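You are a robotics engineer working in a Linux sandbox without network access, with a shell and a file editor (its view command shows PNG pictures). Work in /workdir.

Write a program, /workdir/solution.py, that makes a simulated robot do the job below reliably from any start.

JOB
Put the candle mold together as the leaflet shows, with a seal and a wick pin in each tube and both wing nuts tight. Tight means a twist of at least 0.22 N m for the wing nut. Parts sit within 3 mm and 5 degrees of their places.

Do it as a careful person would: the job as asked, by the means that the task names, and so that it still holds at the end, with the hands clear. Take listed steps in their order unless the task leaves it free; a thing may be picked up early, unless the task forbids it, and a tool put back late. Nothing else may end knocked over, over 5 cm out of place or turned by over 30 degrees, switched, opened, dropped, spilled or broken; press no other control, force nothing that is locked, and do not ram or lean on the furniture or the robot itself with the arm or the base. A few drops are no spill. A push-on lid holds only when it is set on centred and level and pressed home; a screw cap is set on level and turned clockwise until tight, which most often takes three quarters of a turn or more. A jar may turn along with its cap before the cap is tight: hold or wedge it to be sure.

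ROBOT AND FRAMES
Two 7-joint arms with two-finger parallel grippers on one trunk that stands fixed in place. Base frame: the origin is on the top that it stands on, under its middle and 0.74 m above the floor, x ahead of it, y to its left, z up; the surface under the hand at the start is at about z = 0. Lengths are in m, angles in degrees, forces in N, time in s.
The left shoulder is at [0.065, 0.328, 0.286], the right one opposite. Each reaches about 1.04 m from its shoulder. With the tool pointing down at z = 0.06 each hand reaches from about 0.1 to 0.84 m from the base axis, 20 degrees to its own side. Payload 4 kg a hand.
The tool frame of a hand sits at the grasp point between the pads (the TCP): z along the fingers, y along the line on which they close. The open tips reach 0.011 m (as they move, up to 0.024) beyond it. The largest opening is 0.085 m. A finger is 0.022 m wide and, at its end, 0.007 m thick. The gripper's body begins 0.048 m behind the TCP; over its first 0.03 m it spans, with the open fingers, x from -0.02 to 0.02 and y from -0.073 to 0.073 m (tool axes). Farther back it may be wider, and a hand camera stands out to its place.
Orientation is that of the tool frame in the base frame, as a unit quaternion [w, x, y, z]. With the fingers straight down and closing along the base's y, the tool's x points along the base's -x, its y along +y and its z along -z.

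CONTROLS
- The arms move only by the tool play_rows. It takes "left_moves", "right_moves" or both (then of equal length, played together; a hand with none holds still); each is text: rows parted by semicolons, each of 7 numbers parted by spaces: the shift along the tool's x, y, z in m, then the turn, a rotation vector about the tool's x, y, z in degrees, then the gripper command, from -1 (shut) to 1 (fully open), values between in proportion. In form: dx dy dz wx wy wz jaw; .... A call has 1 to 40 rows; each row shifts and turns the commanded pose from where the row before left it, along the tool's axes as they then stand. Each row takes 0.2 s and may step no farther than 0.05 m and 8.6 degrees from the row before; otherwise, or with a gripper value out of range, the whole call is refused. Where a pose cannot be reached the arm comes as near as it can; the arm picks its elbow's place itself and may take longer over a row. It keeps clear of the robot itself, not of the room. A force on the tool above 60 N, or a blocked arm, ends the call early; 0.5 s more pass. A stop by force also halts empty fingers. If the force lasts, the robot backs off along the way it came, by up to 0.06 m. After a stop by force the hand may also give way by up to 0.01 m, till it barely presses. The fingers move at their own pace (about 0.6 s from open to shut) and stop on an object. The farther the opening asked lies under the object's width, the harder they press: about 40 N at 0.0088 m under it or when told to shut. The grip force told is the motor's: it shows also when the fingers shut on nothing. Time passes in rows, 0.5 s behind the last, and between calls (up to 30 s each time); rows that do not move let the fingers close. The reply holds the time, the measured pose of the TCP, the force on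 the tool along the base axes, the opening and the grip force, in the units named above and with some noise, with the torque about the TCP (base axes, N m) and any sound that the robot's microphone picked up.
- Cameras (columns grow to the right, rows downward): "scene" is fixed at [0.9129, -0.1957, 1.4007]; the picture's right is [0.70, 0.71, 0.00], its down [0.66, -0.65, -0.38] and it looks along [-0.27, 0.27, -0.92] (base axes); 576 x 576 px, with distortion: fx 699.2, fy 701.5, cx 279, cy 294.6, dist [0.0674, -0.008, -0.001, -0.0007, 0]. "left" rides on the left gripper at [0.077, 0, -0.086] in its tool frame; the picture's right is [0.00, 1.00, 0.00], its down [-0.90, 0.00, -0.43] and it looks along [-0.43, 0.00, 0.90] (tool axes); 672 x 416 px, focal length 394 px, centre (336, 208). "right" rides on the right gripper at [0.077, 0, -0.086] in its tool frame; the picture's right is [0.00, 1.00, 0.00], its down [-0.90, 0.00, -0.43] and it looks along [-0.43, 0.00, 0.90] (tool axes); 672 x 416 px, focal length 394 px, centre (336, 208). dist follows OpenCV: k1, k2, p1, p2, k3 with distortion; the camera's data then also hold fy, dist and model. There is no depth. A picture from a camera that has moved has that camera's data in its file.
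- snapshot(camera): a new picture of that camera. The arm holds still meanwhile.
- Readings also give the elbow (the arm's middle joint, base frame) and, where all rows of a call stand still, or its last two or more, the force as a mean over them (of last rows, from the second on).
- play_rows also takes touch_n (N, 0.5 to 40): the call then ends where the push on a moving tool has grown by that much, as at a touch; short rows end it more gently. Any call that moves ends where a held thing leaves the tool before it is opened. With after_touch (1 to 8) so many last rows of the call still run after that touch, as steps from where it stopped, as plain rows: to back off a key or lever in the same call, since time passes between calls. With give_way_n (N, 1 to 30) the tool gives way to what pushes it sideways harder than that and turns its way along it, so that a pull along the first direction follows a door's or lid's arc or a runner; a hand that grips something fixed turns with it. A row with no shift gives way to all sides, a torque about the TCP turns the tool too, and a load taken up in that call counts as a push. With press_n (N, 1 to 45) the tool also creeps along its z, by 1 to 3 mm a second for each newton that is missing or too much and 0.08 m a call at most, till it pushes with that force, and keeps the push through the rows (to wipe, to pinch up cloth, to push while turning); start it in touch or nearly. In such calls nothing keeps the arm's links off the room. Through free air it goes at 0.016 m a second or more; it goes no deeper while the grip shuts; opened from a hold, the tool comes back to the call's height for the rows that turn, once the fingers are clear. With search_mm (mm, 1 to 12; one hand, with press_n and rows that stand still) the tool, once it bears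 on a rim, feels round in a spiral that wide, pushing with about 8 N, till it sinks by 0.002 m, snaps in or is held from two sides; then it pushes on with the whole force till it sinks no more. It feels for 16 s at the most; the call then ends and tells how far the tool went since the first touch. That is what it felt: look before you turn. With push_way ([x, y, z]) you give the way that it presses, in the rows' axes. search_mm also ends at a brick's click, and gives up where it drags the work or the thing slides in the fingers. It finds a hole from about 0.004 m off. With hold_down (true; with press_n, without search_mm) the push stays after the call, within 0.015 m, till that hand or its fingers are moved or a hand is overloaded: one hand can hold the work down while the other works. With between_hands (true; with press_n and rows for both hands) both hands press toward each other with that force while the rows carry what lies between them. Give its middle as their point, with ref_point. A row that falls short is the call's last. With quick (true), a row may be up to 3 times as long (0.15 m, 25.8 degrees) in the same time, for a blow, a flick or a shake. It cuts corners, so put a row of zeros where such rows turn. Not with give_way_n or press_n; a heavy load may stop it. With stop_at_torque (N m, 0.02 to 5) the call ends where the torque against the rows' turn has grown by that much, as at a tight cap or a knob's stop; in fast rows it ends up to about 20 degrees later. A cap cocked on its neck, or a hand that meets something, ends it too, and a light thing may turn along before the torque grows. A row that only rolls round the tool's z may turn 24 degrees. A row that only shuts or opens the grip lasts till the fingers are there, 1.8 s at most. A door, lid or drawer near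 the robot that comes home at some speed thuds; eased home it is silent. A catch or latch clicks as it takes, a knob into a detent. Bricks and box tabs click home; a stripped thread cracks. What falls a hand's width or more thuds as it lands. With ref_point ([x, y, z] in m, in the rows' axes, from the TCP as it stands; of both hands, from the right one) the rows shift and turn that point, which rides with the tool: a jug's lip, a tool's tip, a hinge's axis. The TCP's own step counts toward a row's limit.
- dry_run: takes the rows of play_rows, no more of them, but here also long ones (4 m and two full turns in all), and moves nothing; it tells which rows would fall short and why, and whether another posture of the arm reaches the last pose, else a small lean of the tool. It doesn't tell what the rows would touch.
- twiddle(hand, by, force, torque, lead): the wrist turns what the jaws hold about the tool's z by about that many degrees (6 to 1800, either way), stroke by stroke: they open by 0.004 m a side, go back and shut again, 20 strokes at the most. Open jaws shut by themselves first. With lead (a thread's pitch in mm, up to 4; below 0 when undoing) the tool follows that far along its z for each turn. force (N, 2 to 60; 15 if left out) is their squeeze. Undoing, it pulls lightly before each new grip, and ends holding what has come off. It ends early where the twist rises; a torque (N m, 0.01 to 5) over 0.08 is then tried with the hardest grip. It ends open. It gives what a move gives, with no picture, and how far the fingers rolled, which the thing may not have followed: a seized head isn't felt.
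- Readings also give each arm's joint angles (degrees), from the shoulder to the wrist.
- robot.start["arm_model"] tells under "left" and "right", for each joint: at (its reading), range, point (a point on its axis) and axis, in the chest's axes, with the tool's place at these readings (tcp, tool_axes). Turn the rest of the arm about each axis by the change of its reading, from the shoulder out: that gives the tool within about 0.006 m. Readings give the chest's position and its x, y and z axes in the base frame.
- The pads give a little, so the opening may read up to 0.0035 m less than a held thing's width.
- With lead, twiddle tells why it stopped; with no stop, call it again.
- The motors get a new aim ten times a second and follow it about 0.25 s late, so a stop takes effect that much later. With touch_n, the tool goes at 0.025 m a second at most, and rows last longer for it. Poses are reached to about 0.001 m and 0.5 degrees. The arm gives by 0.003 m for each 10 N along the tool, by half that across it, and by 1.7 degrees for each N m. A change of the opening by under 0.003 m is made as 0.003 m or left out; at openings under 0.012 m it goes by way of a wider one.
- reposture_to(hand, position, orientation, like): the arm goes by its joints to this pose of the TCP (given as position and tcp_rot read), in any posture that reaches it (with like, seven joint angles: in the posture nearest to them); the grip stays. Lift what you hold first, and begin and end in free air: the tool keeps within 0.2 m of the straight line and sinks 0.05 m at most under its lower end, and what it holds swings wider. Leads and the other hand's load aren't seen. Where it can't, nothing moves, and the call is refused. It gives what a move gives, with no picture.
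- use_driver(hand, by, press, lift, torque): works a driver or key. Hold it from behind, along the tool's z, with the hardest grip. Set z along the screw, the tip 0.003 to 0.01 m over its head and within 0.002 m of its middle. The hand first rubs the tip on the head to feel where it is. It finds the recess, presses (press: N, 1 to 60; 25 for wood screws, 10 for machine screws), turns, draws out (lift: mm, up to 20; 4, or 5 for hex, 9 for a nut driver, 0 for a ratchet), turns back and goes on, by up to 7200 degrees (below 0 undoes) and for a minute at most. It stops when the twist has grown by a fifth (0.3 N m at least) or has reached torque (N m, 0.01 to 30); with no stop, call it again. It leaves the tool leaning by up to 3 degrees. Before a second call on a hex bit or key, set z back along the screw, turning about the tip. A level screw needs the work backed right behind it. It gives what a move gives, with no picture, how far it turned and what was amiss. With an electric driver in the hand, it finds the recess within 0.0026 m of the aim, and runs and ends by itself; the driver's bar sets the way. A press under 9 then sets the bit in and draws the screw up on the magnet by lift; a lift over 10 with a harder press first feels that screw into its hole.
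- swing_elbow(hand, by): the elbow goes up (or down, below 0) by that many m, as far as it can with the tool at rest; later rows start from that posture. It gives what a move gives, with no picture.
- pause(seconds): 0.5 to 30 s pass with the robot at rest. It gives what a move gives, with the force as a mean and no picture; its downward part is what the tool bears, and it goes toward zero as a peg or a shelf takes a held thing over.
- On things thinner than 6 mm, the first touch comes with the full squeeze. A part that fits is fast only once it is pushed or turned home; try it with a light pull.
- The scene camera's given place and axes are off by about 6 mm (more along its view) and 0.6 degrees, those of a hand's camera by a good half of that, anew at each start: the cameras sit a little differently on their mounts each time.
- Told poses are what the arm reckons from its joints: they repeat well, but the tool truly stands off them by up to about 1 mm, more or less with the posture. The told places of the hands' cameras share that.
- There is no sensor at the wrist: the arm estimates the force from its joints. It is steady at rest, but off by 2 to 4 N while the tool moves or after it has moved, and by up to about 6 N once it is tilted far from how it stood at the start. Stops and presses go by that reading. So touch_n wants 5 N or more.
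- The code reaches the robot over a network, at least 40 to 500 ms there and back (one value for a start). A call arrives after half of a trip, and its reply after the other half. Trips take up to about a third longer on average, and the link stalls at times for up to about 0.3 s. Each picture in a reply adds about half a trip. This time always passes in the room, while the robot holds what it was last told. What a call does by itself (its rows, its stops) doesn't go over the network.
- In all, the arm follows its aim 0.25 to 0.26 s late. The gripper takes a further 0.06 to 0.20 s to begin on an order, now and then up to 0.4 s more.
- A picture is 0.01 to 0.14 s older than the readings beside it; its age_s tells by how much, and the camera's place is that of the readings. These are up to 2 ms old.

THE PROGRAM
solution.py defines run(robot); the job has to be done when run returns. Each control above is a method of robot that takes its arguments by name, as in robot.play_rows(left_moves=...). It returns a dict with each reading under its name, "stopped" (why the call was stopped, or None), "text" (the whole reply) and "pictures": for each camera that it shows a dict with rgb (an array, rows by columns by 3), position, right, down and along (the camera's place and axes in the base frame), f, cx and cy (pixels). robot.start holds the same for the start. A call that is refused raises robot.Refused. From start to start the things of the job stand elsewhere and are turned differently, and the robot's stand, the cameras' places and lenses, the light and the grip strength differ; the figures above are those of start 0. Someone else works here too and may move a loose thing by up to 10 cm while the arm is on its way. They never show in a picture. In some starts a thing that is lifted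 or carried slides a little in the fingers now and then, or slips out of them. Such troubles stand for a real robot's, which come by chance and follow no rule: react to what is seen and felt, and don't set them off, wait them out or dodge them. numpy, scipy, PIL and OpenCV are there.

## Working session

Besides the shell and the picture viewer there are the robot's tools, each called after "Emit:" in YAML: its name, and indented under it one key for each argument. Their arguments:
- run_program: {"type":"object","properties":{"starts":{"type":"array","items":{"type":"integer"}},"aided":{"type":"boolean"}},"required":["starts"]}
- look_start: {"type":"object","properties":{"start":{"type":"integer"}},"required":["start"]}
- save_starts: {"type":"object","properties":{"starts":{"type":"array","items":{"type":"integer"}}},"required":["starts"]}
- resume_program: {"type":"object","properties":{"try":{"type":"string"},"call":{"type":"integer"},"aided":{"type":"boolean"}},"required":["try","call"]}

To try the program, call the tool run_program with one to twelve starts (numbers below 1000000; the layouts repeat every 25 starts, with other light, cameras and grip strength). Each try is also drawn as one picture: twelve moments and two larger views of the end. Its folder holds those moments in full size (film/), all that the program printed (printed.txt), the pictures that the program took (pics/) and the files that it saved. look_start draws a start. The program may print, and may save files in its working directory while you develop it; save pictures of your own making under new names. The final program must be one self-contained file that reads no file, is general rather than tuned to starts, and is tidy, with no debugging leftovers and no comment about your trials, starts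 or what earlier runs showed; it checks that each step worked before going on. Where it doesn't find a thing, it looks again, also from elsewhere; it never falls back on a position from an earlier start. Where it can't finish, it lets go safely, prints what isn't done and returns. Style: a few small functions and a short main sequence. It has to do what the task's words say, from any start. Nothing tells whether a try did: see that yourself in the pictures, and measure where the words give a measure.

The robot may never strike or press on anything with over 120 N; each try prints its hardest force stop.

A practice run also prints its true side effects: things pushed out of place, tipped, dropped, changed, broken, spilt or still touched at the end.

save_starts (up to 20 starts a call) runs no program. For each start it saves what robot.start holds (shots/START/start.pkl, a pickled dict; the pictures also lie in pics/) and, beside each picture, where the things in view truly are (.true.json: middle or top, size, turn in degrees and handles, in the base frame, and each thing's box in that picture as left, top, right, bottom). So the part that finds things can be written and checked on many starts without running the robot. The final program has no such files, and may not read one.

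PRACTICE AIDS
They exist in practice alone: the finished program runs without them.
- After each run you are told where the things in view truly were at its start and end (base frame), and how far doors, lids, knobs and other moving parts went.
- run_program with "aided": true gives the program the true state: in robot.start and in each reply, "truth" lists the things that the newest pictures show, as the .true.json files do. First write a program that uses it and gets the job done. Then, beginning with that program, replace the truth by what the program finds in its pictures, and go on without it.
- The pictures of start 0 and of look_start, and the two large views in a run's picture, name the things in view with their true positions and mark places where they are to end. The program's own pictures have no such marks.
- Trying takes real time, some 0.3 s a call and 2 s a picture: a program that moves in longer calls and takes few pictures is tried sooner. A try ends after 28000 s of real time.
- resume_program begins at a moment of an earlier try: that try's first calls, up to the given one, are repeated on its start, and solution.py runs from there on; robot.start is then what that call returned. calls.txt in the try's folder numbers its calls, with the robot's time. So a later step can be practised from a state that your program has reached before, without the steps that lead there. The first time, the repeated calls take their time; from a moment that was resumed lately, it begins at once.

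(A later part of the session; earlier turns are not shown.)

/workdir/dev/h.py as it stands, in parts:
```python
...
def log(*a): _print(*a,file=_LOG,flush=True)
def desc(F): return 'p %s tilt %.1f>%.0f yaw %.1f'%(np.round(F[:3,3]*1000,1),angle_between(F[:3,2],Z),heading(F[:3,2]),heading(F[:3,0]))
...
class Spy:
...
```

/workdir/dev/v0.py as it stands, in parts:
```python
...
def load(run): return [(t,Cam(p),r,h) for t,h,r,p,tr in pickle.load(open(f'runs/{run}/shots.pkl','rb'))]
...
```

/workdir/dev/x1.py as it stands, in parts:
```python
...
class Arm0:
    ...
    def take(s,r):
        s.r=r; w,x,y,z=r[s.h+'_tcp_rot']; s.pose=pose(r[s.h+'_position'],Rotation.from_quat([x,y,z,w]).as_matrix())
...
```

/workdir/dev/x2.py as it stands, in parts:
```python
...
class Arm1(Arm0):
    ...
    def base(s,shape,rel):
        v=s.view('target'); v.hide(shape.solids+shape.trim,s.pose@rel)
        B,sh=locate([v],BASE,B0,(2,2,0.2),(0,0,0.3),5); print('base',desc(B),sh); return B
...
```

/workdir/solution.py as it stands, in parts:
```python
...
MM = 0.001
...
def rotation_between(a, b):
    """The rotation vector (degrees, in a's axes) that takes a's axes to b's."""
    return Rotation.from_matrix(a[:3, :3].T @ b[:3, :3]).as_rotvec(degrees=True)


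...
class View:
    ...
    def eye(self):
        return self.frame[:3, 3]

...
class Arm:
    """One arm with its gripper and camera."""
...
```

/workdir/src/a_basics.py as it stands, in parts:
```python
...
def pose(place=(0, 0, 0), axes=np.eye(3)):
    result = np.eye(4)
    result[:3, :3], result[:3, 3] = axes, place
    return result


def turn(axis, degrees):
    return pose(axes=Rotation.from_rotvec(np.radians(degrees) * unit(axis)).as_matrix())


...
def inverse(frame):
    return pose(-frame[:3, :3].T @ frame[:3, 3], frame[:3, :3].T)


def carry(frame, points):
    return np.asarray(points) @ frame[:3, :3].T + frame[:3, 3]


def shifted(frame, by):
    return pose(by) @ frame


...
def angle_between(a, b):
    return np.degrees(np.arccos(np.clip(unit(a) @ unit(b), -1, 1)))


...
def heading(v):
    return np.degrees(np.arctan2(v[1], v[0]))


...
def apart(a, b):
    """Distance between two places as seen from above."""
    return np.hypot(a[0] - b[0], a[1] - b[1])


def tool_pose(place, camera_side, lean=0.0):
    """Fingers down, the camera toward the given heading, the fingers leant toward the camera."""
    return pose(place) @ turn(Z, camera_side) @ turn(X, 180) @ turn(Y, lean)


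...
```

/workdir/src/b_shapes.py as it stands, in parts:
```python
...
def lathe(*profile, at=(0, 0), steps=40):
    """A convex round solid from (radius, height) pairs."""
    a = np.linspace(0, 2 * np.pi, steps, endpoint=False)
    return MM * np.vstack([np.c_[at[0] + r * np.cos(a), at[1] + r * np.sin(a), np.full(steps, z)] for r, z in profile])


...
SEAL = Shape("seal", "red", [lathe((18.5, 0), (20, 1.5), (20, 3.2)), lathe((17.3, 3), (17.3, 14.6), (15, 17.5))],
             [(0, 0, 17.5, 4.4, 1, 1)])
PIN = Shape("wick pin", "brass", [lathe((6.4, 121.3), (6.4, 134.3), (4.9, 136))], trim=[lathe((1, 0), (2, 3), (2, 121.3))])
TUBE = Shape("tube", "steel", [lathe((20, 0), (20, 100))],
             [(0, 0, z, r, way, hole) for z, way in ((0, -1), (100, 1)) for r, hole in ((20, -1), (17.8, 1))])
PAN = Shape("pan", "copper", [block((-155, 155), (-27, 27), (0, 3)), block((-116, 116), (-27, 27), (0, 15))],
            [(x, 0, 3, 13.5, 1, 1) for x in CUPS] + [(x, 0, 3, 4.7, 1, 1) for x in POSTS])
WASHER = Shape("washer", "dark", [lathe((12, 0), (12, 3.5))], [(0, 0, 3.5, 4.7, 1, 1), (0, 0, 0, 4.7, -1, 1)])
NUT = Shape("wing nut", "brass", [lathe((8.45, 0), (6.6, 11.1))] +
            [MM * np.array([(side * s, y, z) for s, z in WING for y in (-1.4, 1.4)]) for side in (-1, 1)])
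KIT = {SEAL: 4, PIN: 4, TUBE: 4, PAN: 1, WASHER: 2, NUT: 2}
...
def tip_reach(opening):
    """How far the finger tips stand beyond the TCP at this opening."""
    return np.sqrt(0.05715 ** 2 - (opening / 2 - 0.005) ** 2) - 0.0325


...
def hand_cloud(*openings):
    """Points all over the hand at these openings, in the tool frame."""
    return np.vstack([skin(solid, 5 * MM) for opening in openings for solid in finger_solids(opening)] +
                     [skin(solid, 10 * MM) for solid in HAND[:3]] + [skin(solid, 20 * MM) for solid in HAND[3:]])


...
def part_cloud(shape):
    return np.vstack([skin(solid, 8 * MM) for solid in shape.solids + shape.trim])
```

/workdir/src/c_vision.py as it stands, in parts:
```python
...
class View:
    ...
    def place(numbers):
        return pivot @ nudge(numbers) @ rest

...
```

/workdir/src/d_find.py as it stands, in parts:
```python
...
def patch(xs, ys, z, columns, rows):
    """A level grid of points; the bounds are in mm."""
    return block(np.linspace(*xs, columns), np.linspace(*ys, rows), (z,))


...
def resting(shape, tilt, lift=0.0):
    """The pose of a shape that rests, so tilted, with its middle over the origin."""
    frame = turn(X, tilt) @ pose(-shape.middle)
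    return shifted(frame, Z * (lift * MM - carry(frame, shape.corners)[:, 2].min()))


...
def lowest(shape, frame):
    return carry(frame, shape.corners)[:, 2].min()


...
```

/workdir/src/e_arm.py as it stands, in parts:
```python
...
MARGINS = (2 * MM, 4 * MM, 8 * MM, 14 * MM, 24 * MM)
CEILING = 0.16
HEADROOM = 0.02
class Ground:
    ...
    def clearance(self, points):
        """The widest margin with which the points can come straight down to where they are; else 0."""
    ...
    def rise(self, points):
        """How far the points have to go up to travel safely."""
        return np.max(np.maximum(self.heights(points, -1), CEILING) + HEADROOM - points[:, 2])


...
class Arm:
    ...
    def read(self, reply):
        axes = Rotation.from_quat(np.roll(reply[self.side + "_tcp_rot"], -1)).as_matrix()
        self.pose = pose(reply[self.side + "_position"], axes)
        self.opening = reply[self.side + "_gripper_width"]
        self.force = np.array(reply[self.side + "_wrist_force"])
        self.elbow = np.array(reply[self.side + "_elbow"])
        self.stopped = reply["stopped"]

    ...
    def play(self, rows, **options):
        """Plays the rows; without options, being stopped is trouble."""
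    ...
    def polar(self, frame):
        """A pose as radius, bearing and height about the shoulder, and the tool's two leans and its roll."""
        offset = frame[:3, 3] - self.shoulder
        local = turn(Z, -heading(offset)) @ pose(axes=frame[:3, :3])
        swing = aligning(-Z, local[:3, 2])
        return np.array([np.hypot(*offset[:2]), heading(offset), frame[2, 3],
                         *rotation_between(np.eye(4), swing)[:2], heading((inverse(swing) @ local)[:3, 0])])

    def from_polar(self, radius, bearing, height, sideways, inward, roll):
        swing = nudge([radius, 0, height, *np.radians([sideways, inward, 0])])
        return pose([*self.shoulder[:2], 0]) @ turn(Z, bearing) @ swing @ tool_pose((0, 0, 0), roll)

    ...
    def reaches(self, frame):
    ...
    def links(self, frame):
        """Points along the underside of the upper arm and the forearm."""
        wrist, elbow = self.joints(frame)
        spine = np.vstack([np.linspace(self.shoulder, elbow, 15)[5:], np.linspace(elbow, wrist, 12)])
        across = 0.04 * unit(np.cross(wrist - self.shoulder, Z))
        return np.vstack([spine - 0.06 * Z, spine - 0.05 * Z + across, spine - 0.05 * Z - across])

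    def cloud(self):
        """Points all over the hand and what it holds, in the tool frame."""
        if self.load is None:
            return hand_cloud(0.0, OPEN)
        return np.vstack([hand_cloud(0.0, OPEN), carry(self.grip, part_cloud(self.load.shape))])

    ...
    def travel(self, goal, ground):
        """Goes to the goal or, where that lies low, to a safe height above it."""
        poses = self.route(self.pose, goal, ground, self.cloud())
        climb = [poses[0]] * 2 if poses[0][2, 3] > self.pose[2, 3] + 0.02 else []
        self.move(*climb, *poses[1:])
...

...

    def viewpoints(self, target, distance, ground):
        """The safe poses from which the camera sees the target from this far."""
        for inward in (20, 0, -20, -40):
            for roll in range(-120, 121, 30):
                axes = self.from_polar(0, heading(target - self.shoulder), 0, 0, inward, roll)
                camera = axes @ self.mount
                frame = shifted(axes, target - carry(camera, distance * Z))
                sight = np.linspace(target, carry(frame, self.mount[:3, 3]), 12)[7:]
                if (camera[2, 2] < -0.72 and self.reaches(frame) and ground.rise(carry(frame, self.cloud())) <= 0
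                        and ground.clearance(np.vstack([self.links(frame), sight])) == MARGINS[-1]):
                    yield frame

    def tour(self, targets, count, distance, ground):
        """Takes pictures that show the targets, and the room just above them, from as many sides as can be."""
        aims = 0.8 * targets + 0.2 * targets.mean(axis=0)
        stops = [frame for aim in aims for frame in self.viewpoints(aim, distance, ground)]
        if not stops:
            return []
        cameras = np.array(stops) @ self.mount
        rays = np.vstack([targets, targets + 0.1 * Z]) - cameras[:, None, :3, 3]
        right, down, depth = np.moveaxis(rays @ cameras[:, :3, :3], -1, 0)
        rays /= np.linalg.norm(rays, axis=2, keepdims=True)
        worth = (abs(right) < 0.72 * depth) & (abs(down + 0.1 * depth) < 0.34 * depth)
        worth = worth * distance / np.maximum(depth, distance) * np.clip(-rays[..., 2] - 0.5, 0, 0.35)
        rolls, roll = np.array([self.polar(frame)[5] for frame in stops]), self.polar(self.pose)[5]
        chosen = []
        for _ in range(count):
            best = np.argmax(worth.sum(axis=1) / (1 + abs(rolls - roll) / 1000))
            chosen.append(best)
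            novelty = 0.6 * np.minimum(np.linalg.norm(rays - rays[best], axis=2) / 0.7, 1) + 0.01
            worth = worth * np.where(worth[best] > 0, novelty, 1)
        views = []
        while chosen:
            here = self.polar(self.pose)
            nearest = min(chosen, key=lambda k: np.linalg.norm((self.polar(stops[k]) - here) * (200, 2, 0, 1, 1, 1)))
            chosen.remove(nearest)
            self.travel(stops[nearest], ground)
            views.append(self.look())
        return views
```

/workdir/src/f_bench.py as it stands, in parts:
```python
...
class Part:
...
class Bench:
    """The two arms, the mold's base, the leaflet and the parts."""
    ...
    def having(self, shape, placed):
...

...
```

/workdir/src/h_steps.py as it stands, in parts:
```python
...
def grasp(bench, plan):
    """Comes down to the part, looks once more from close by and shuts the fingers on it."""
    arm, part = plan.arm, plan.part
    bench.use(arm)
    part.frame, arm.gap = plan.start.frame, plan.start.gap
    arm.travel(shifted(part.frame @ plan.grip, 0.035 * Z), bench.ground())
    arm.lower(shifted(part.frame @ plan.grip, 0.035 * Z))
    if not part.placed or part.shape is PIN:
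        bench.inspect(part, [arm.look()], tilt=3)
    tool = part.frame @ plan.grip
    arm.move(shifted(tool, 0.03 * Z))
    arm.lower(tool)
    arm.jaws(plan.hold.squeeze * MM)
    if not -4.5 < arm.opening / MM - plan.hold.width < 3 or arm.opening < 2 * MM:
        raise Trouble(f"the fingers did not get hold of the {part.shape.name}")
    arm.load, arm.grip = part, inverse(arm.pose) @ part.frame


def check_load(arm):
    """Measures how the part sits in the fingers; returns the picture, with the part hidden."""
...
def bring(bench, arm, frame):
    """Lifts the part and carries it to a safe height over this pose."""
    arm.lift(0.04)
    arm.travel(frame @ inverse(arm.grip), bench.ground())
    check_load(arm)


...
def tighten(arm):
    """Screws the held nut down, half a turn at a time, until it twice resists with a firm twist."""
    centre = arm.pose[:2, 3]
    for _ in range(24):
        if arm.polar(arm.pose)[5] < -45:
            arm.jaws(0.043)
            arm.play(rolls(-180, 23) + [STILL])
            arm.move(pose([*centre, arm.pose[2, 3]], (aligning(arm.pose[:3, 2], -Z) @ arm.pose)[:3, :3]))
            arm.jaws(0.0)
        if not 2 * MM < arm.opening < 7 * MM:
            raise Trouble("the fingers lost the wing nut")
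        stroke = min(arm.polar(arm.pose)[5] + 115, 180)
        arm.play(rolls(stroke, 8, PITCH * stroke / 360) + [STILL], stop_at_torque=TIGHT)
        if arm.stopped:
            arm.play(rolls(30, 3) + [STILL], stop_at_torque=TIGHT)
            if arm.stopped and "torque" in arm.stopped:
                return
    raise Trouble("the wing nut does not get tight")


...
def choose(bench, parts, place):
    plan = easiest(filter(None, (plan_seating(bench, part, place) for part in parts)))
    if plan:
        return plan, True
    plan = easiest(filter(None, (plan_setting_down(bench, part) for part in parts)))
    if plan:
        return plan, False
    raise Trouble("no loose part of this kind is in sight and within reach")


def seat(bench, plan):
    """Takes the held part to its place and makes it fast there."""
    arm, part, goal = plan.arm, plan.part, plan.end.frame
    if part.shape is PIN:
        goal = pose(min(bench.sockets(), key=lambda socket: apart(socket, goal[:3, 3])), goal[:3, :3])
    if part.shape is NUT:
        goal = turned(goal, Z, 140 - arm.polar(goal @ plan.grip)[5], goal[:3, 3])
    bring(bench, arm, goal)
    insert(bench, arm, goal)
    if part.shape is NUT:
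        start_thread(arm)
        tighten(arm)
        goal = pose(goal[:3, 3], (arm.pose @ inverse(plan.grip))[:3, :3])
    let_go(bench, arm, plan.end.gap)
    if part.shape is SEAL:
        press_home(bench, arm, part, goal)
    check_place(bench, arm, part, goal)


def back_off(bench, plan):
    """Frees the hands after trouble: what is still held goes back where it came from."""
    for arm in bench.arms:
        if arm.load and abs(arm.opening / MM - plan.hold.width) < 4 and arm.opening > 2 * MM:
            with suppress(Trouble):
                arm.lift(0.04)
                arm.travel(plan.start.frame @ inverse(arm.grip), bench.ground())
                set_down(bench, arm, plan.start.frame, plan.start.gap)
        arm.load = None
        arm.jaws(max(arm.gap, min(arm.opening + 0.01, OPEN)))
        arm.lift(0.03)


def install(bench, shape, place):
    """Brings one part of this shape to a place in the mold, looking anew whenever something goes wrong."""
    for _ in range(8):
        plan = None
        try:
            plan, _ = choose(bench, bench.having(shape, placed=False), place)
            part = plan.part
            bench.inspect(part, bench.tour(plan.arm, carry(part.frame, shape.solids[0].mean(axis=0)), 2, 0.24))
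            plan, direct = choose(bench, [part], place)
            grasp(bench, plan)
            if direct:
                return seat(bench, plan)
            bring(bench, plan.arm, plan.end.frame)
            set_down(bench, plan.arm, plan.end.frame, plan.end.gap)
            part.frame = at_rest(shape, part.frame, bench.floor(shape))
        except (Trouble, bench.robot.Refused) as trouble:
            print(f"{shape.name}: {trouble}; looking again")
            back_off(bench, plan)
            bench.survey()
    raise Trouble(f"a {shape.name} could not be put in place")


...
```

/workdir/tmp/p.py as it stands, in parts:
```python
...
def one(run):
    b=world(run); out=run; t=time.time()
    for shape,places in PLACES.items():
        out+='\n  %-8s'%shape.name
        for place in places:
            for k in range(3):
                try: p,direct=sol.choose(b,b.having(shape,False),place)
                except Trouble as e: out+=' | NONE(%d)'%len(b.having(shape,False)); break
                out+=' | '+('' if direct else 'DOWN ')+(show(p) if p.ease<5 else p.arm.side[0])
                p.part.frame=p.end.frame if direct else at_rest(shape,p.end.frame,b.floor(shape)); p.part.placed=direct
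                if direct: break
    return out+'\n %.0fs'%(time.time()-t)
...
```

```bash
cd /workdir; cat > src/g_plan.py <<'E'


# ---------------------------------------------------------------- choosing how to take a part

@dataclass(eq=False)
class Hold:
    """The finger tips cross an axis at a height and close on a width, to a squeeze (all in mm)."""
    height: float
    width: float
    squeeze: float = 0.0
    spins: tuple = (90,)
    lean: float = 165
    lifts: tuple = (0, 2.2)
    axis: np.ndarray = field(default_factory=pose)
    rough: bool = False

    def grip(self, spin, lean, slide, lift=0.0):
        """A pose of the tool in the part's frame; slide moves the pads' leading corner toward the axis."""
        tool = self.axis @ tool_pose(Z * (self.height + lift) * MM, spin, lean)
        return tool @ pose([np.sign(lean) * slide * MM, 0, -tip_reach(self.width * MM)])

    def grips(self):
        """Lists (cost, grip), the plainest first."""
        choices = product(self.spins, np.arange(-self.lean, self.lean + 1, 7.5), (9, 4.5, 0, -4.5), self.lifts)
        return sorted(((abs(lean) / 15 + abs(slide - min(abs(lean) / 5, 9)) / 9 + lift / 1.5, self.grip(spin, lean, slide, lift))
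                       for spin, lean, slide, lift in choices if lean or not slide), key=lambda item: item[0])

    def has(self, opening):
        """Whether this opening of the shut fingers tells that they hold the part."""
        return max(self.width - (13 if self.rough else 4.5), 2) < opening / MM < self.width + (16 if self.rough else 3)


HOLDS = {SEAL: Hold(7, 34.6, 31), PIN: Hold(120.5, 12.8), TUBE: Hold(75, 40), PAN: Hold(2, 54, spins=(0,), lean=30),
         WASHER: Hold(-1.5, 24, lean=45), NUT: Hold(12.2, 2.8, spins=(0,), lean=0)}
FINGER_TIPS = Hold(17.5, 0, lean=30)
SET_DOWN_TILTS = {SEAL: (0, 15, 100), PIN: (88,), TUBE: (0, 90), PAN: (0,), WASHER: (0,), NUT: (0, 10, 20, 98)}


def across_wings(frame):
    """The hold on a nut's wing tips, with the fingers closing level where it lies rolled over."""
    level = heading(frame[2, :3]) % 180 if abs(frame[2, 2]) < 0.8 else 90
    return Hold(12, 36, spins=(float(np.clip(level, 70, 110)),))


def end_to_end(frame):
    """A rough hold along a lying nut's axis, good enough to shift it."""
    level = pose([*carry(frame, NUT.middle)[:2], lowest(NUT, frame)]) @ turn(Z, heading(frame[:3, 2]))
    return Hold(0.8, 22, spins=(75, 90, 105, 255, 270, 285), lean=45, lifts=(0, 2.5, 5, 8, 10),
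                axis=inverse(frame) @ level, rough=True)


@dataclass
class Stance:
    """A part's pose, the opening with which the fingers come or go there, and how easy that is."""
    ease: float
    frame: np.ndarray
    gap: float


@dataclass
class Plan:
    ease: float
    arm: Arm
    part: Part
    hold: Hold
    grip: np.ndarray
    start: Stance
    end: Stance


def alike(shape, frame):
    """The poses in which the shape looks just as it does in this one."""
    frames = [frame @ turn(Z, spin) for spin in range(0, 360, 180 if shape in (PAN, NUT) else 15)]
    return frames + [frame @ pose(2 * shape.middle) @ turn(X, 180) for frame in frames if shape in (TUBE, WASHER)]


def stances(arm, frames, hold, grip, ground, play=-0.4 * MM):
    """Yields a stance for each of the frames at which the hand has room, when raised by play."""
    for frame in frames:
        tool = shifted(frame @ grip, Z * play)
        if tool[2, 2] > -0.48 or not arm.reaches(tool):
            continue
        for extra, cost in ((16, 0), (8, 1.5)):
            gap = (hold.width + extra) * MM
            room = ground.clearance(np.vstack([carry(tool, hand_cloud(hold.width * MM, gap)), arm.links(tool)]))
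            if room and arm.reaches(shifted(tool, Z * max(CEILING + HEADROOM - frame[2, 3], 0.03))):
                awkward = angle_between(tool[:3, 2], -Z) / 60 + abs(arm.polar(tool)[5]) / 200
                yield Stance(np.log2(min(room / MM, 14)) - cost - awkward, frame, gap)
                break


def easiest(options):
    return max(filter(None, options), key=lambda option: option.ease, default=None)


def best_plan(bench, part, hold, ends=None, arms=None):
    """The easiest way to take a part and to let it go at one of ends(arm, grip, ground); None if there is none."""
    ground, best = bench.ground(without=part), None
    for (cost, grip), (rank, arm) in product(hold.grips(), enumerate(arms or bench.arms)):
        cost, bar = cost + 2 * rank, best.ease if best else -np.inf
        start = 7 - cost > bar and easiest(stances(arm, alike(part.shape, part.frame), hold, grip, ground))
        if start and start.ease + 3.5 - cost > bar:
            end = easiest(ends(arm, grip, ground)) if ends else start
            if end and start.ease + end.ease - cost > bar:
                best = Plan(start.ease + end.ease - cost, arm, part, hold, grip, start, end)
    return best


def plan_seating(bench, part, place):
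    """A plan that takes the part straight to its place."""
    hold = HOLDS[part.shape]
    frames = [frame for frame in alike(part.shape, bench.base @ pose(place)) if frame[2, 2] > 0]
    return best_plan(bench, part, hold, lambda arm, grip, ground: stances(arm, frames, hold, grip, ground, 2.5 * MM))


def free_spots(bench, part):
    """Roomy spots on the board, the nearest to the mold first."""
    ground, spots = bench.ground(without=part), carry(bench.base, patch((-350, 350), (-135, 75), 0, 29, 8))
    around = np.vstack([lathe((r, z), steps=16) for r, z in ((0, 1), (13, 1), (26, 1), (40, 35), (50, 35))])
    rooms = [ground.clearance(spot + around) for spot in spots]
    order = sorted(range(len(spots)), key=lambda k: apart(spots[k], bench.base[:3, 3]) - 10 * rooms[k])
    return [spots[k] for k in order if rooms[k] and apart(spots[k], part.middle) > 0.03][:40]


def can_raise(bench, shape, frame, ground):
    """Whether a part that lies so can be taken aslant, as it must be to stand it up."""
    hold = across_wings(frame) if shape is NUT else HOLDS[shape]
    return any(stance.ease > 1.5 for arm, lean in product(bench.arms, (-60, 60))
               for stance in stances(arm, alike(shape, frame), hold, hold.grip(90, lean, -4.5), ground))


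def plan_setting_down(bench, part, hold, tilts):
    """A plan that sets the part down on a free spot, with one of these tilts."""
    shape, spots = part.shape, free_spots(bench, part)

    def ends(arm, grip, ground):
        for tilt in {sign * tilt for tilt in tilts for sign in (1, -1)}:
            rest = resting(shape, tilt)
            if (rest @ grip)[2, 2] > -0.48 or carry(rest @ grip, hand_cloud(hold.width * MM))[:, 2].min() < -2.4 * MM:
                continue
            for rank, spot in enumerate(spots):
                frames = [pose(spot) @ turn(Z, degrees) @ rest for degrees in range(0, 360, 30)]
                frames = [frame for frame in frames if ground.clearance(carry(frame, part_cloud(shape)) + MM * Z) > 0.01]
                stance = easiest(stance for stance in stances(arm, frames, hold, grip, ground, 2.5 * MM)
                                 if abs(tilt) < 45 or can_raise(bench, shape, stance.frame, ground))
                if stance:
                    yield Stance(stance.ease - abs(tilt) / 15 - rank / 40, stance.frame, stance.gap)
                    if stance.ease > 1.5:
                        break

    return best_plan(bench, part, hold, ends)


def plan_preparing(bench, part):
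    """A plan that stands the part up or, failing that, lays it where it is easier to take."""
    hold, tilts = across_wings(part.frame) if part.shape is NUT else HOLDS[part.shape], SET_DOWN_TILTS[part.shape]
    plan = plan_setting_down(bench, part, hold, [tilt for tilt in tilts if tilt < 45])
    plan = plan or plan_setting_down(bench, part, hold, [tilt for tilt in tilts if tilt > 45])
    if plan is None and part.shape is NUT:
        return plan_setting_down(bench, part, end_to_end(part.frame), [angle_between(part.frame[:3, 2], Z)])
    return plan
E
python - <<'E'
s=open('/workdir/src/h_steps.py').read()
s=s.replace('''    plan = easiest(filter(None, (plan_seating(bench, part, place) for part in parts)))''','''    plan = easiest(plan_seating(bench, part, place) for part in parts)''')
s=s.replace('''    plan = easiest(filter(None, (plan_setting_down(bench, part) for part in parts)))''','''    plan = easiest(plan_preparing(bench, part) for part in parts)''')
s=s.replace('''    if not -4.5 < arm.opening / MM - plan.hold.width < 3 or arm.opening < 2 * MM:''','''    if not plan.hold.has(arm.opening):''')
s=s.replace('''        if arm.load and abs(arm.opening / MM - plan.hold.width) < 4 and arm.opening > 2 * MM:''','''        if arm.load and plan.hold.has(arm.opening):''')
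s=s.replace('''        if not 2 * MM < arm.opening < 7 * MM:''','''        if not HOLDS[NUT].has(arm.opening):''')
s=s.replace('''    arm.travel(frame @ inverse(arm.grip), bench.ground())
    check_load(arm)
''','''    arm.travel(frame @ inverse(arm.grip), bench.ground())
''')
s=s.replace('''    bring(bench, arm, goal)
    insert''','''    bring(bench, arm, goal)
    check_load(arm)
    insert''')
s=s.replace('''            bring(bench, plan.arm, plan.end.frame)
''','''            bring(bench, plan.arm, plan.end.frame)
            if not plan.hold.rough:
                check_load(plan.arm)
''')
open('/workdir/src/h_steps.py','w').write(s)
E
sed -i "s/('' if direct else 'DOWN ')/('' if direct else 'DOWN%d%s '%(angle_between(p.end.frame[:3,2],Z),'R'*p.hold.rough))/; s/for k in range(3)/for k in range(4)/" tmp/p.py; time python tmp/p.py | grep -v "seal\|pin\|pan\|washer\|tube"
```

```text
017_start0
  wing nut | DOWN0 l e0.0 (2.0/16 2.6/16) a45 lean 53>45 | l | DOWN98 l e-8.9 (3.6/16 -3.4/16) a112 lean 1>15 | DOWN0 r e-0.6 (2.5/16 2.7/16) a38 lean 60>38 | l
 22s
017_start2
  wing nut | DOWN96R l e-2.0 (3.3/16 -3.3/16) a91 lean 22>12 | DOWN0 r e-0.6 (2.4/16 2.9/16) a38 lean 60>38 | l | DOWN98 l e-7.9 (2.2/16 -3.1/16) a105 lean 4>7 | DOWN0 r e-0.5 (2.5/16 2.9/16) a38 lean 60>38 | l
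 22s
017_start4
  wing nut | DOWN87R l e-6.1 (3.4/16 -2.9/16) a88 lean 0>21 | DOWN9 r e-2.5 (3.0/16 2.0/16) a68 lean 30>58 | l | DOWN98 l e-12.1 (1.6/16 -3.8/16) a128 lean 13>30 | DOWN0 l e0.1 (2.6/16 2.5/16) a52 lean 46>52 | l
 17s
017_start5
  wing nut | DOWN98 l e-6.8 (3.2/16 -3.0/16) a105 lean 10>7 | DOWN0 r e-0.6 (2.4/16 2.9/16) a38 lean 60>38 | l | DOWN98 r e-12.0 (3.1/16 -3.6/16) a135 lean 37>37 | DOWN0 l e0.6 (2.5/16 2.6/16) a45 lean 53>45 | l
 37s
017_start6
  wing nut | DOWN101R l e-0.3 (2.7/16 -3.0/16) a101 lean 0>1 | DOWN0 l e0.6 (2.5/16 2.6/16) a45 lean 53>45 | l | DOWN98 l e-6.7 (3.5/16 -3.1/16) a105 lean 9>7 | DOWN0 r e-0.6 (2.5/16 2.7/16) a38 lean 60>38 | l
 36s
017_start7
  wing nut | DOWN94R l e-2.3 (2.2/16 -2.8/16) a90 lean 15>17 | DOWN0 l e0.0 (2.7/16 2.4/16) a52 lean 45>53 | l | DOWN100R l e-3.1 (3.3/16 -4.0/16) a91 lean 30>31 | DOWN0 r e-0.6 (2.4/16 2.9/16) a38 lean 61>38 | l
 28s
017_start9
  wing nut | DOWN19 l e-2.7 (2.1/16 1.2/16) a68 lean 51>48 | l | DOWN98 l e-9.0 (1.5/16 -2.9/16) a98 lean 17>2 | DOWN0 r e-0.8 (2.4/16 2.7/16) a38 lean 60>38 | l
 12s
017_start10
  wing nut | DOWN97R l e-0.4 (2.4/16 -2.7/16) a98 lean 0>0 | DOWN0 l e0.6 (2.5/16 2.6/16) a45 lean 53>45 | l | DOWN19 l e-1.9 (2.8/16 1.3/16) a68 lean 46>48 | l
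 13s
017_start13
  wing nut | DOWN0 l e-0.4 (2.7/16 2.3/16) a60 lean 38>60 | l | DOWN98 l e-6.7 (3.5/16 -3.2/16) a105 lean 8>7 | DOWN0 l e-0.2 (2.9/16 2.4/16) a60 lean 38>60 | l
 20s
017_start15
  wing nut | DOWN9 l e-0.5 (3.1/16 1.9/16) a60 lean 39>50 | l | DOWN0 r e-1.9 (2.8/16 2.7/16) a60 lean 48>60 | l
 7s
017_start16
  wing nut | DOWN0 r e-2.8 (2.2/16 2.5/16) a60 lean 40>60 | l | DOWN98 l e-6.0 (3.6/16 -3.6/16) a90 lean 7>14 | DOWN0 r e-0.6 (2.5/16 2.7/16) a38 lean 60>38 | l
 13s
017_start23
  wing nut | DOWN0 l e-0.9 (1.1/16 2.6/16) a45 lean 52>45 | l | DOWN92R l e-5.7 (0.5/16 -3.2/16) a95 lean 7>25 | DOWN9 r e-2.5 (3.0/16 2.1/16) a68 lean 31>58 | l
 19s
real	2m17.414s
user	4m3.181s
sys	0m1.297s
```

```bash
cd /workdir; cat > dev/w.py <<'E'


# ================= dev instrumentation
_NAMES={SEAL:'rubber seal',PIN:'wick pin',TUBE:'mold tube',PAN:'pouring pan',WASHER:'fiber washer',NUT:'wing nut'}
_G={}
def _t(): r=_G['robot']; return '#%d %.0fs'%(r.n,r.last['time_s'])
def _true(shape,frame):
    tr=_G['robot'].truth
    tr=[u for u in (tr['things'] if isinstance(tr,dict) else tr or []) if u['name']==_NAMES.get(shape)]
    if not tr: return ''
    c=carry(frame,shape.middle); u=min(tr,key=lambda u:np.linalg.norm(c-u['centre']))
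    return 'err %s tilt %.1f/%s'%(np.round((c-u['centre'])*1000,1),angle_between(frame[:3,2],Z),u['tilt'])
def _wrap(owner,name,after,before=None):
    old=owner[name] if isinstance(owner,dict) else getattr(owner,name)
    def new(*a,**k):
        m=before(*a,**k) if before else None
        try: r=old(*a,**k)
        except Trouble as e:
            log(_t(),' '+name,'TROUBLE',e); raise
        txt=after(r,m,*a,**k)
        if txt is not None: log(_t(),' '+name,txt)
        return r
    owner.__setitem__(name,new) if isinstance(owner,dict) else setattr(owner,name,new)
def _plan(r,m,*a):
    p,direct=r; T=p.start.frame@p.grip; U=p.end.frame@p.grip
    return '%s %s %s e%.1f (%.1f/%.0f %.1f/%.0f) a%.0f lean %.0f>%.0f roll %.0f>%.0f at %s'%(p.part.shape.name,'direct' if direct else 'DOWN%d%s'%(angle_between(p.end.frame[:3,2],Z),'R'*p.hold.rough),p.arm.side[0],p.ease,p.start.ease,p.start.gap/MM-p.hold.width,p.end.ease,p.end.gap/MM-p.hold.width,angle_between(p.grip[:3,2],-Z),angle_between(T[:3,2],-Z),angle_between(U[:3,2],-Z),p.arm.polar(T)[5],p.arm.polar(U)[5],np.round(p.part.middle,3))
def _state(bench,*a):
    _G['bench']=bench; n=_G['robot'].n
    st=dict(base=bench.base,leaflet=bench.leaflet,parts=[(p.shape.name,p.frame,p.placed) for p in bench.parts],arms=[{k:v for k,v in a.__dict__.items() if k not in('robot','load')} for a in bench.arms])
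    _pickle.dump(st,open('state_%d.pkl'%n,'wb')); log(_t(),'=====',*[getattr(x,'name',x) for x in a])
def _rel(a,b): return 'd %s r %s'%(np.round((b-a)[:3,3]*1000,1),np.round(rotation_between(a,b),1))
def _instrument():
    g=globals()
    old=first_good
    def fg(fits): _G['fits']=[round(float(s),2) for _,s in fits]; return old(fits)
    g['first_good']=fg
    oldl=locate
    def lo(*a,**k): r=oldl(*a,**k); _G['share']=r[1]; return r
    g['locate']=lo
    _wrap(g,'install',lambda *a:None,_state)
    _wrap(g,'choose',_plan)
    _wrap(Bench,'inspect',lambda r,m,b,p,v,**k:'n%d %s %.2f moved %s %s'%(len(v),_G.get('fits'),_G['share'],_rel(m,p.frame),_true(p.shape,p.frame)),lambda b,p,*a,**k:p.frame.copy())
    _wrap(Bench,'recognise',lambda r,m,b,v:'%d views: '%len(v)+' '.join('%s %d'%(s.name,len(b.having(s,False))) for s in KIT))
    _wrap(Bench,'calibrate',lambda r,m,b,a,v,d:'%s n%d base %s corr %s'%(a.side,len(v),desc(b.base),_rel(np.eye(4),a.correction)))
    _wrap(g,'grasp',lambda r,m,b,p:'width %.1f tool err %s'%(p.arm.opening*1000,_rel(p.part.frame@p.grip,p.arm.pose)))
    _wrap(g,'check_load',lambda r,m,a:'%s w %.1f grip %s %s'%(_G['fits'],a.opening*1000,'d %s r %s'%(np.round((a.grip-m)[:3,3]*1000,1),np.round(rotation_between(inverse(m),inverse(a.grip)),1)),_true(a.load.shape,a.pose@a.grip)),lambda a:a.grip.copy())
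    _wrap(g,'offset_of_mold',lambda r,m,*a:'%s %.2f'%(np.round(r*1000,1),_G['share']))
    _wrap(Arm,'feel',lambda r,m,a,goal,**k:None if not k and not a.stopped and abs(r)<.0015 else '%s above %.1f xy %s F %s %s'%(k,r*1000,np.round((a.pose-goal)[:2,3]*1000,1),a.force,'touch' if a.stopped else ''))
    _wrap(Arm,'travel',lambda r,m,a,goal,gr:None if apart(a.pose[:3,3],goal[:3,3])<.004 and np.linalg.norm(rotation_between(a.pose,goal))<1.5 else 'SHORT %s %s'%(_rel(goal,a.pose),_G['robot'].last[a.side+'_joint angles']))
    _wrap(g,'check_place',lambda r,m,b,a,p,goal:'%.2f %s %s'%(_G['share'],_rel(pose(goal[:3,3],p.frame[:3,:3]),p.frame),_true(p.shape,p.frame)))
    _wrap(g,'start_thread',lambda r,m,a:desc(a.pose))
    _wrap(g,'tighten',lambda r,m,a:desc(a.pose)+' T %s'%_G['robot'].last[a.side+'_torque'])
    _wrap(g,'set_down',lambda *a:'')
    _wrap(g,'back_off',lambda *a:'')
    for name in ('insert','press_home','seat'): _wrap(g,name,lambda *a:None)
_run=run
STATE=None
def run(robot):
    robot=_G['robot']=Spy(robot,STATE[0] if STATE else 0); _instrument()
    if STATE:
        import base64
        st=_pickle.loads(base64.b64decode(STATE[1]))
        def init(b,robot):
            b.robot=robot; b.base=st['base']; b.leaflet=st['leaflet']; b.parts=[Part({s.name:s for s in KIT}[n],f,p) for n,f,p in st['parts']]; b.arms=[]
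            for d in st['arms']:
                a=Arm.__new__(Arm); a.__dict__.update(d); a.robot=robot; a.load=None; b.arms.append(a)
        Bench.__init__=init; Arm.unwind=lambda a:None; Bench.get_bearings=lambda b:None
        inst=install
        def skip(b,shape,place):
            if not any(apart(p.frame[:3,3],carry(b.base,place))<.01 for p in b.having(shape,True)): inst(b,shape,place)
        globals()['install']=skip
    try: _run(robot)
    except Exception: log(_tb.format_exc()); print('CRASH',_tb.format_exc()[-400:])
    log(_t(),'END cpu %.0f'%_time.process_time())
    if 'bench' in _G: _state(_G['bench'],'end')
E
cat > dev/mk.sh <<'E'
#!/bin/bash
# mk.sh [run call]: dev build, optionally resuming from a saved state
cd /workdir
cat src/*.py dev/h.py dev/w.py > solution.py
if [ -n "$1" ]; then echo "STATE=($2,'$(base64 -w0 runs/$1/state_$2.pkl)')" >> solution.py; fi
python -m pyflakes solution.py 2>/dev/null | head; python -c "import ast;ast.parse(open('solution.py').read())"
E
dev/mk.sh; timeout 500 python dev/fake.py 0; tail -20 tmp/dev.txt
```

```text
Stopped: the left camera does not show the mold's base. Not in place: 4 x seal, 4 x wick pin, 4 x tube, 1 x pan, 2 x washer, 2 x wing nut.
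#26 42s  calibrate TROUBLE the left camera does not show the mold's base
#27 45s END cpu 2
```

Emit:
run_program:
  starts: [0,13]
  aided: true

```text
start 0: the program ran to its end; ended at 591 s after 327 calls; force stops 0; side effects: none; picture: runs/018_start0/film.png
truly, at the start (base frame, m): mold tube middle [0.356, 0.04, 0.059], turned 52.0 degrees; rubber seal middle [0.437, -0.082, 0.018], turned 9.0 degrees; wick pin middle [0.424, -0.01, 0.077], turned 52.0 degrees; mold tube middle [0.226, -0.064, 0.059], turned -116.0 degrees; rubber seal middle [0.328, -0.023, 0.018], turned -26.0 degrees; wick pin middle [0.376, -0.076, 0.077], turned 52.0 degrees; mold tube middle [0.742, 0.578, 0.05], turned 23.0 degrees; rubber seal middle [0.751, 0.129, 0.009], turned -163.0 degrees; wick pin middle [0.686, 0.33, 0.077], turned 52.0 degrees; mold tube middle [0.738, 0.474, 0.059], turned -59.0 degrees; rubber seal middle [0.614, 0.523, 0.014], turned 70.0 degrees; wick pin middle [0.734, 0.392, 0.077], turned 52.0 degrees; pouring pan middle [0.602, 0.121, 0.025], turned 52.0 degrees; fiber washer middle [0.362, -0.148, 0.021], turned 52.0 degrees; fiber washer middle [0.803, 0.422, 0.021], turned 52.0 degrees; wing nut middle [0.287, -0.194, 0.007], turned 175.0 degrees
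truly, at the end (base frame, m): mold tube middle [0.356, 0.04, 0.059], turned 52.0 degrees; rubber seal middle [0.437, -0.082, 0.018], turned 9.0 degrees; wick pin middle [0.424, -0.01, 0.077], turned 52.0 degrees; mold tube middle [0.226, -0.064, 0.059], turned -116.0 degrees; rubber seal middle [0.328, -0.023, 0.018], turned -26.0 degrees; wick pin middle [0.376, -0.076, 0.077], turned 52.0 degrees; mold tube middle [0.742, 0.578, 0.05], turned 23.0 degrees; rubber seal middle [0.751, 0.129, 0.009], turned -163.0 degrees; wick pin middle [0.686, 0.33, 0.077], turned 52.0 degrees; mold tube middle [0.738, 0.474, 0.059], turned -59.0 degrees; rubber seal middle [0.614, 0.523, 0.014], turned 70.0 degrees; wick pin middle [0.734, 0.392, 0.077], turned 52.0 degrees; pouring pan middle [0.602, 0.121, 0.025], turned 52.0 degrees; fiber washer middle [0.362, -0.148, 0.021], turned 52.0 degrees; fiber washer middle [0.803, 0.422, 0.021], turned 52.0 degrees; wing nut middle [0.287, -0.194, 0.007], turned 175.0 degrees
seal: the seal is not where it was; looking again
seal: the seal is not where it was; looking again
seal: the seal is not where it was; looking again
seal: the seal is not where it was; looking again
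seal: the seal is not where it was; looking again
seal: the seal is not where it was; looking again
seal: the seal is not where it was; looking again
seal: the seal is not where it was; looking again
Stopped: a seal could not be put in place. Not in place: 4 x seal, 4 x wick pin, 4 x tube, 1 x pan, 2 x washer, 2 x wing nut.

start 13: the program ran to its end; ended at 551 s after 323 calls; force stops 0; side effects: none; picture: runs/018_start13/film.png
truly, at the start (base frame, m): mold tube middle [0.264, 0.032, 0.059], turned -112.0 degrees; rubber seal middle [0.247, -0.163, 0.018], turned -14.0 degrees; wick pin middle [0.383, -0.038, 0.077], turned 52.0 degrees; mold tube middle [0.311, -0.032, 0.059], turned -107.0 degrees; rubber seal middle [0.179, -0.109, 0.018], turned -74.0 degrees; wick pin middle [0.335, -0.104, 0.077], turned 52.0 degrees; mold tube middle [0.597, 0.495, 0.059], turned 151.0 degrees; rubber seal middle [0.686, 0.05, 0.009], turned 68.0 degrees; wick pin middle [0.647, 0.301, 0.077], turned 52.0 degrees; mold tube middle [0.792, 0.224, 0.05], turned -77.0 degrees; rubber seal middle [0.842, 0.375, 0.018], turned -109.0 degrees; wick pin middle [0.694, 0.363, 0.077], turned 52.0 degrees; pouring pan middle [0.562, 0.093, 0.025], turned 52.0 degrees; fiber washer middle [0.321, -0.176, 0.021], turned 52.0 degrees; fiber washer middle [0.763, 0.392, 0.021], turned 52.0 degrees; wing nut middle [0.387, -0.186, 0.016], turned -57.0 degrees
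truly, at the end (base frame, m): mold tube middle [0.264, 0.032, 0.059], turned -112.0 degrees; rubber seal middle [0.247, -0.163, 0.018], turned -14.0 degrees; wick pin middle [0.383, -0.038, 0.077], turned 52.0 degrees; mold tube middle [0.311, -0.032, 0.059], turned -107.0 degrees; rubber seal middle [0.179, -0.109, 0.018], turned -74.0 degrees; wick pin middle [0.335, -0.104, 0.077], turned 52.0 degrees; mold tube middle [0.597, 0.495, 0.059], turned 151.0 degrees; rubber seal middle [0.686, 0.05, 0.009], turned 68.0 degrees; wick pin middle [0.647, 0.301, 0.077], turned 52.0 degrees; mold tube middle [0.792, 0.224, 0.05], turned -77.0 degrees; rubber seal middle [0.842, 0.375, 0.018], turned -109.0 degrees; wick pin middle [0.694, 0.363, 0.077], turned 52.0 degrees; pouring pan middle [0.562, 0.093, 0.025], turned 52.0 degrees; fiber washer middle [0.321, -0.176, 0.021], turned 52.0 degrees; fiber washer middle [0.763, 0.392, 0.021], turned 52.0 degrees; wing nut middle [0.387, -0.186, 0.016], turned -57.0 degrees
seal: the seal is not where it was; looking again
seal: the seal is not where it was; looking again
seal: the seal is not where it was; looking again
seal: the seal is not where it was; looking again
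seal: the seal is not where it was; looking again
seal: the seal is not where it was; looking again
seal: the seal is not where it was; looking again
seal: the seal is not where it was; looking again
Stopped: a seal could not be put in place. Not in place: 4 x seal, 4 x wick pin, 4 x tube, 1 x pan, 2 x washer, 2 x wing nut.
```

```bash
cd /workdir; head -30 runs/018_start0/dev.txt | cut -c1-220; sed -n 60,85p runs/018_start0/calls.txt | cut -c1-160
```

```text
#28 65s  calibrate left n5 base p [511.  192.2   8.6] tilt 0.0>0 yaw 52.4 corr d [-0.5  1.1  3.2] r [ 0.1 -0.1 -0.1]
#56 106s  calibrate left n19 base p [511.  192.2   8.6] tilt 0.0>0 yaw 52.2 corr d [-1.5  0.2  3.2] r [-0.   0.1  0.1]
#56 106s  calibrate right n5 base p [510.8 192.5   8.6] tilt 0.0>0 yaw 52.2 corr d [-6.   1.2 -5.7] r [-0.1  0.1  0.1]
#56 106s  recognise 19 views: seal 4 wick pin 4 tube 4 pan 1 washer 2 wing nut 2
#56 106s ===== seal [-0.087  0.     0.014]
#56 106s  choose seal direct l e6.5 (3.7/16 3.5/16) a7 lean 8>7 roll -6>34 at [ 0.437 -0.082  0.017]
#56 106s  inspect TROUBLE the seal is not where it was
#60 122s  back_off 
#90 165s  recognise 14 views: seal 4 wick pin 4 tube 4 pan 1 washer 2 wing nut 2
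#90 165s  choose seal direct l e6.5 (3.7/16 3.5/16) a7 lean 7>7 roll -5>34 at [ 0.437 -0.082  0.017]
#90 165s  inspect TROUBLE the seal is not where it was
#94 181s  back_off 
#124 226s  recognise 14 views: seal 4 wick pin 4 tube 4 pan 1 washer 2 wing nut 2
#124 226s  choose seal direct l e6.5 (3.7/16 3.5/16) a7 lean 8>7 roll -6>34 at [ 0.436 -0.082  0.017]
#124 226s  inspect TROUBLE the seal is not where it was
#128 240s  back_off 
#157 282s  recognise 14 views: seal 4 wick pin 4 tube 4 pan 1 washer 2 wing nut 2
#157 282s  choose seal direct l e6.5 (3.7/16 3.5/16) a7 lean 8>7 roll -5>34 at [ 0.437 -0.082  0.017]
#157 282s  inspect TROUBLE the seal is not where it was
#161 296s  back_off 
#190 337s  recognise 14 views: seal 4 wick pin 4 tube 4 pan 1 washer 2 wing nut 2
#190 337s  choose seal direct l e6.5 (3.7/16 3.5/16) a7 lean 7>7 roll -5>34 at [ 0.437 -0.082  0.017]
#190 337s  inspect TROUBLE the seal is not where it was
#194 353s  back_off 
#223 394s  recognise 14 views: seal 4 wick pin 4 tube 4 pan 1 washer 2 wing nut 2
#223 394s  choose seal direct l e6.5 (3.6/16 3.5/16) a7 lean 8>7 roll -7>34 at [ 0.437 -0.082  0.017]
#223 394s  inspect TROUBLE the seal is not where it was
#227 411s  back_off 
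#258 457s  recognise 14 views: seal 4 wick pin 4 tube 4 pan 1 washer 2 wing nut 2
#258 457s  choose seal direct l e6.5 (3.6/16 3.5/16) a7 lean 8>7 roll -7>34 at [ 0.437 -0.082  0.017]
60 122.1 s play_rows
61 123.2 s play_rows
62 124.7 s play_rows
63 124.8 s snapshot
64 127.2 s play_rows
65 127.4 s snapshot
66 130.3 s play_rows
67 130.5 s snapshot
68 132.6 s play_rows
69 132.7 s snapshot
70 135.4 s play_rows
71 135.5 s snapshot
72 137.0 s play_rows
73 137.2 s snapshot
74 139.1 s play_rows
75 139.3 s snapshot
76 141.8 s play_rows
77 141.9 s snapshot
78 145.2 s play_rows
79 145.4 s snapshot
80 147.5 s play_rows
81 147.7 s snapshot
82 150.4 s play_rows
83 150.5 s snapshot
84 153.0 s play_rows
85 153.2 s snapshot
```

```bash
cd /workdir; python - <<'E'
s=open('src/e_arm.py').read()
old=s[s.index('    def viewpoints'):s.index('    def tour')]
new='''    def viewpoints(self, target, distance, ground):
        """The safe poses from which the camera sees the target from this far, or a little farther."""
        for inward, roll in product((20, 0, -20, -40), range(-120, 121, 30)):
            axes = self.from_polar(0, heading(target - self.shoulder), 0, 0, inward, roll)
            camera = axes @ self.mount
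            frame = shifted(axes, target - carry(camera, distance * Z))
            more = max(ground.rise(carry(frame, self.cloud())), 0) / max(-camera[2, 2], 0.1)
            frame = shifted(frame, -more * camera[:3, 2])
            sight = np.linspace(target, carry(frame, self.mount[:3, 3]), 12)[7:]
            if (camera[2, 2] < -0.72 and more < 0.13 and self.reaches(frame)
                    and ground.rise(carry(frame, self.cloud())) < MM
                    and ground.clearance(np.vstack([self.links(frame), sight])) == MARGINS[-1]):
                yield frame

'''
s=s.replace(old,new); open('src/e_arm.py','w').write(s)
s=open('dev/w.py').read()
s=s.replace("    try: _run(robot)\n","""    bo=back_off
    def limited(*a):
        _G['troubles']=_G.get('troubles',0)+1
        if _G['troubles']>LIMIT: raise RuntimeError('too many troubles')
        bo(*a)
    globals()['back_off']=limited
    try: _run(robot)
""").replace("STATE=None","STATE=None; LIMIT=3")
open('dev/w.py','w').write(s)
E
dev/mk.sh
```

```text
(no output)
```

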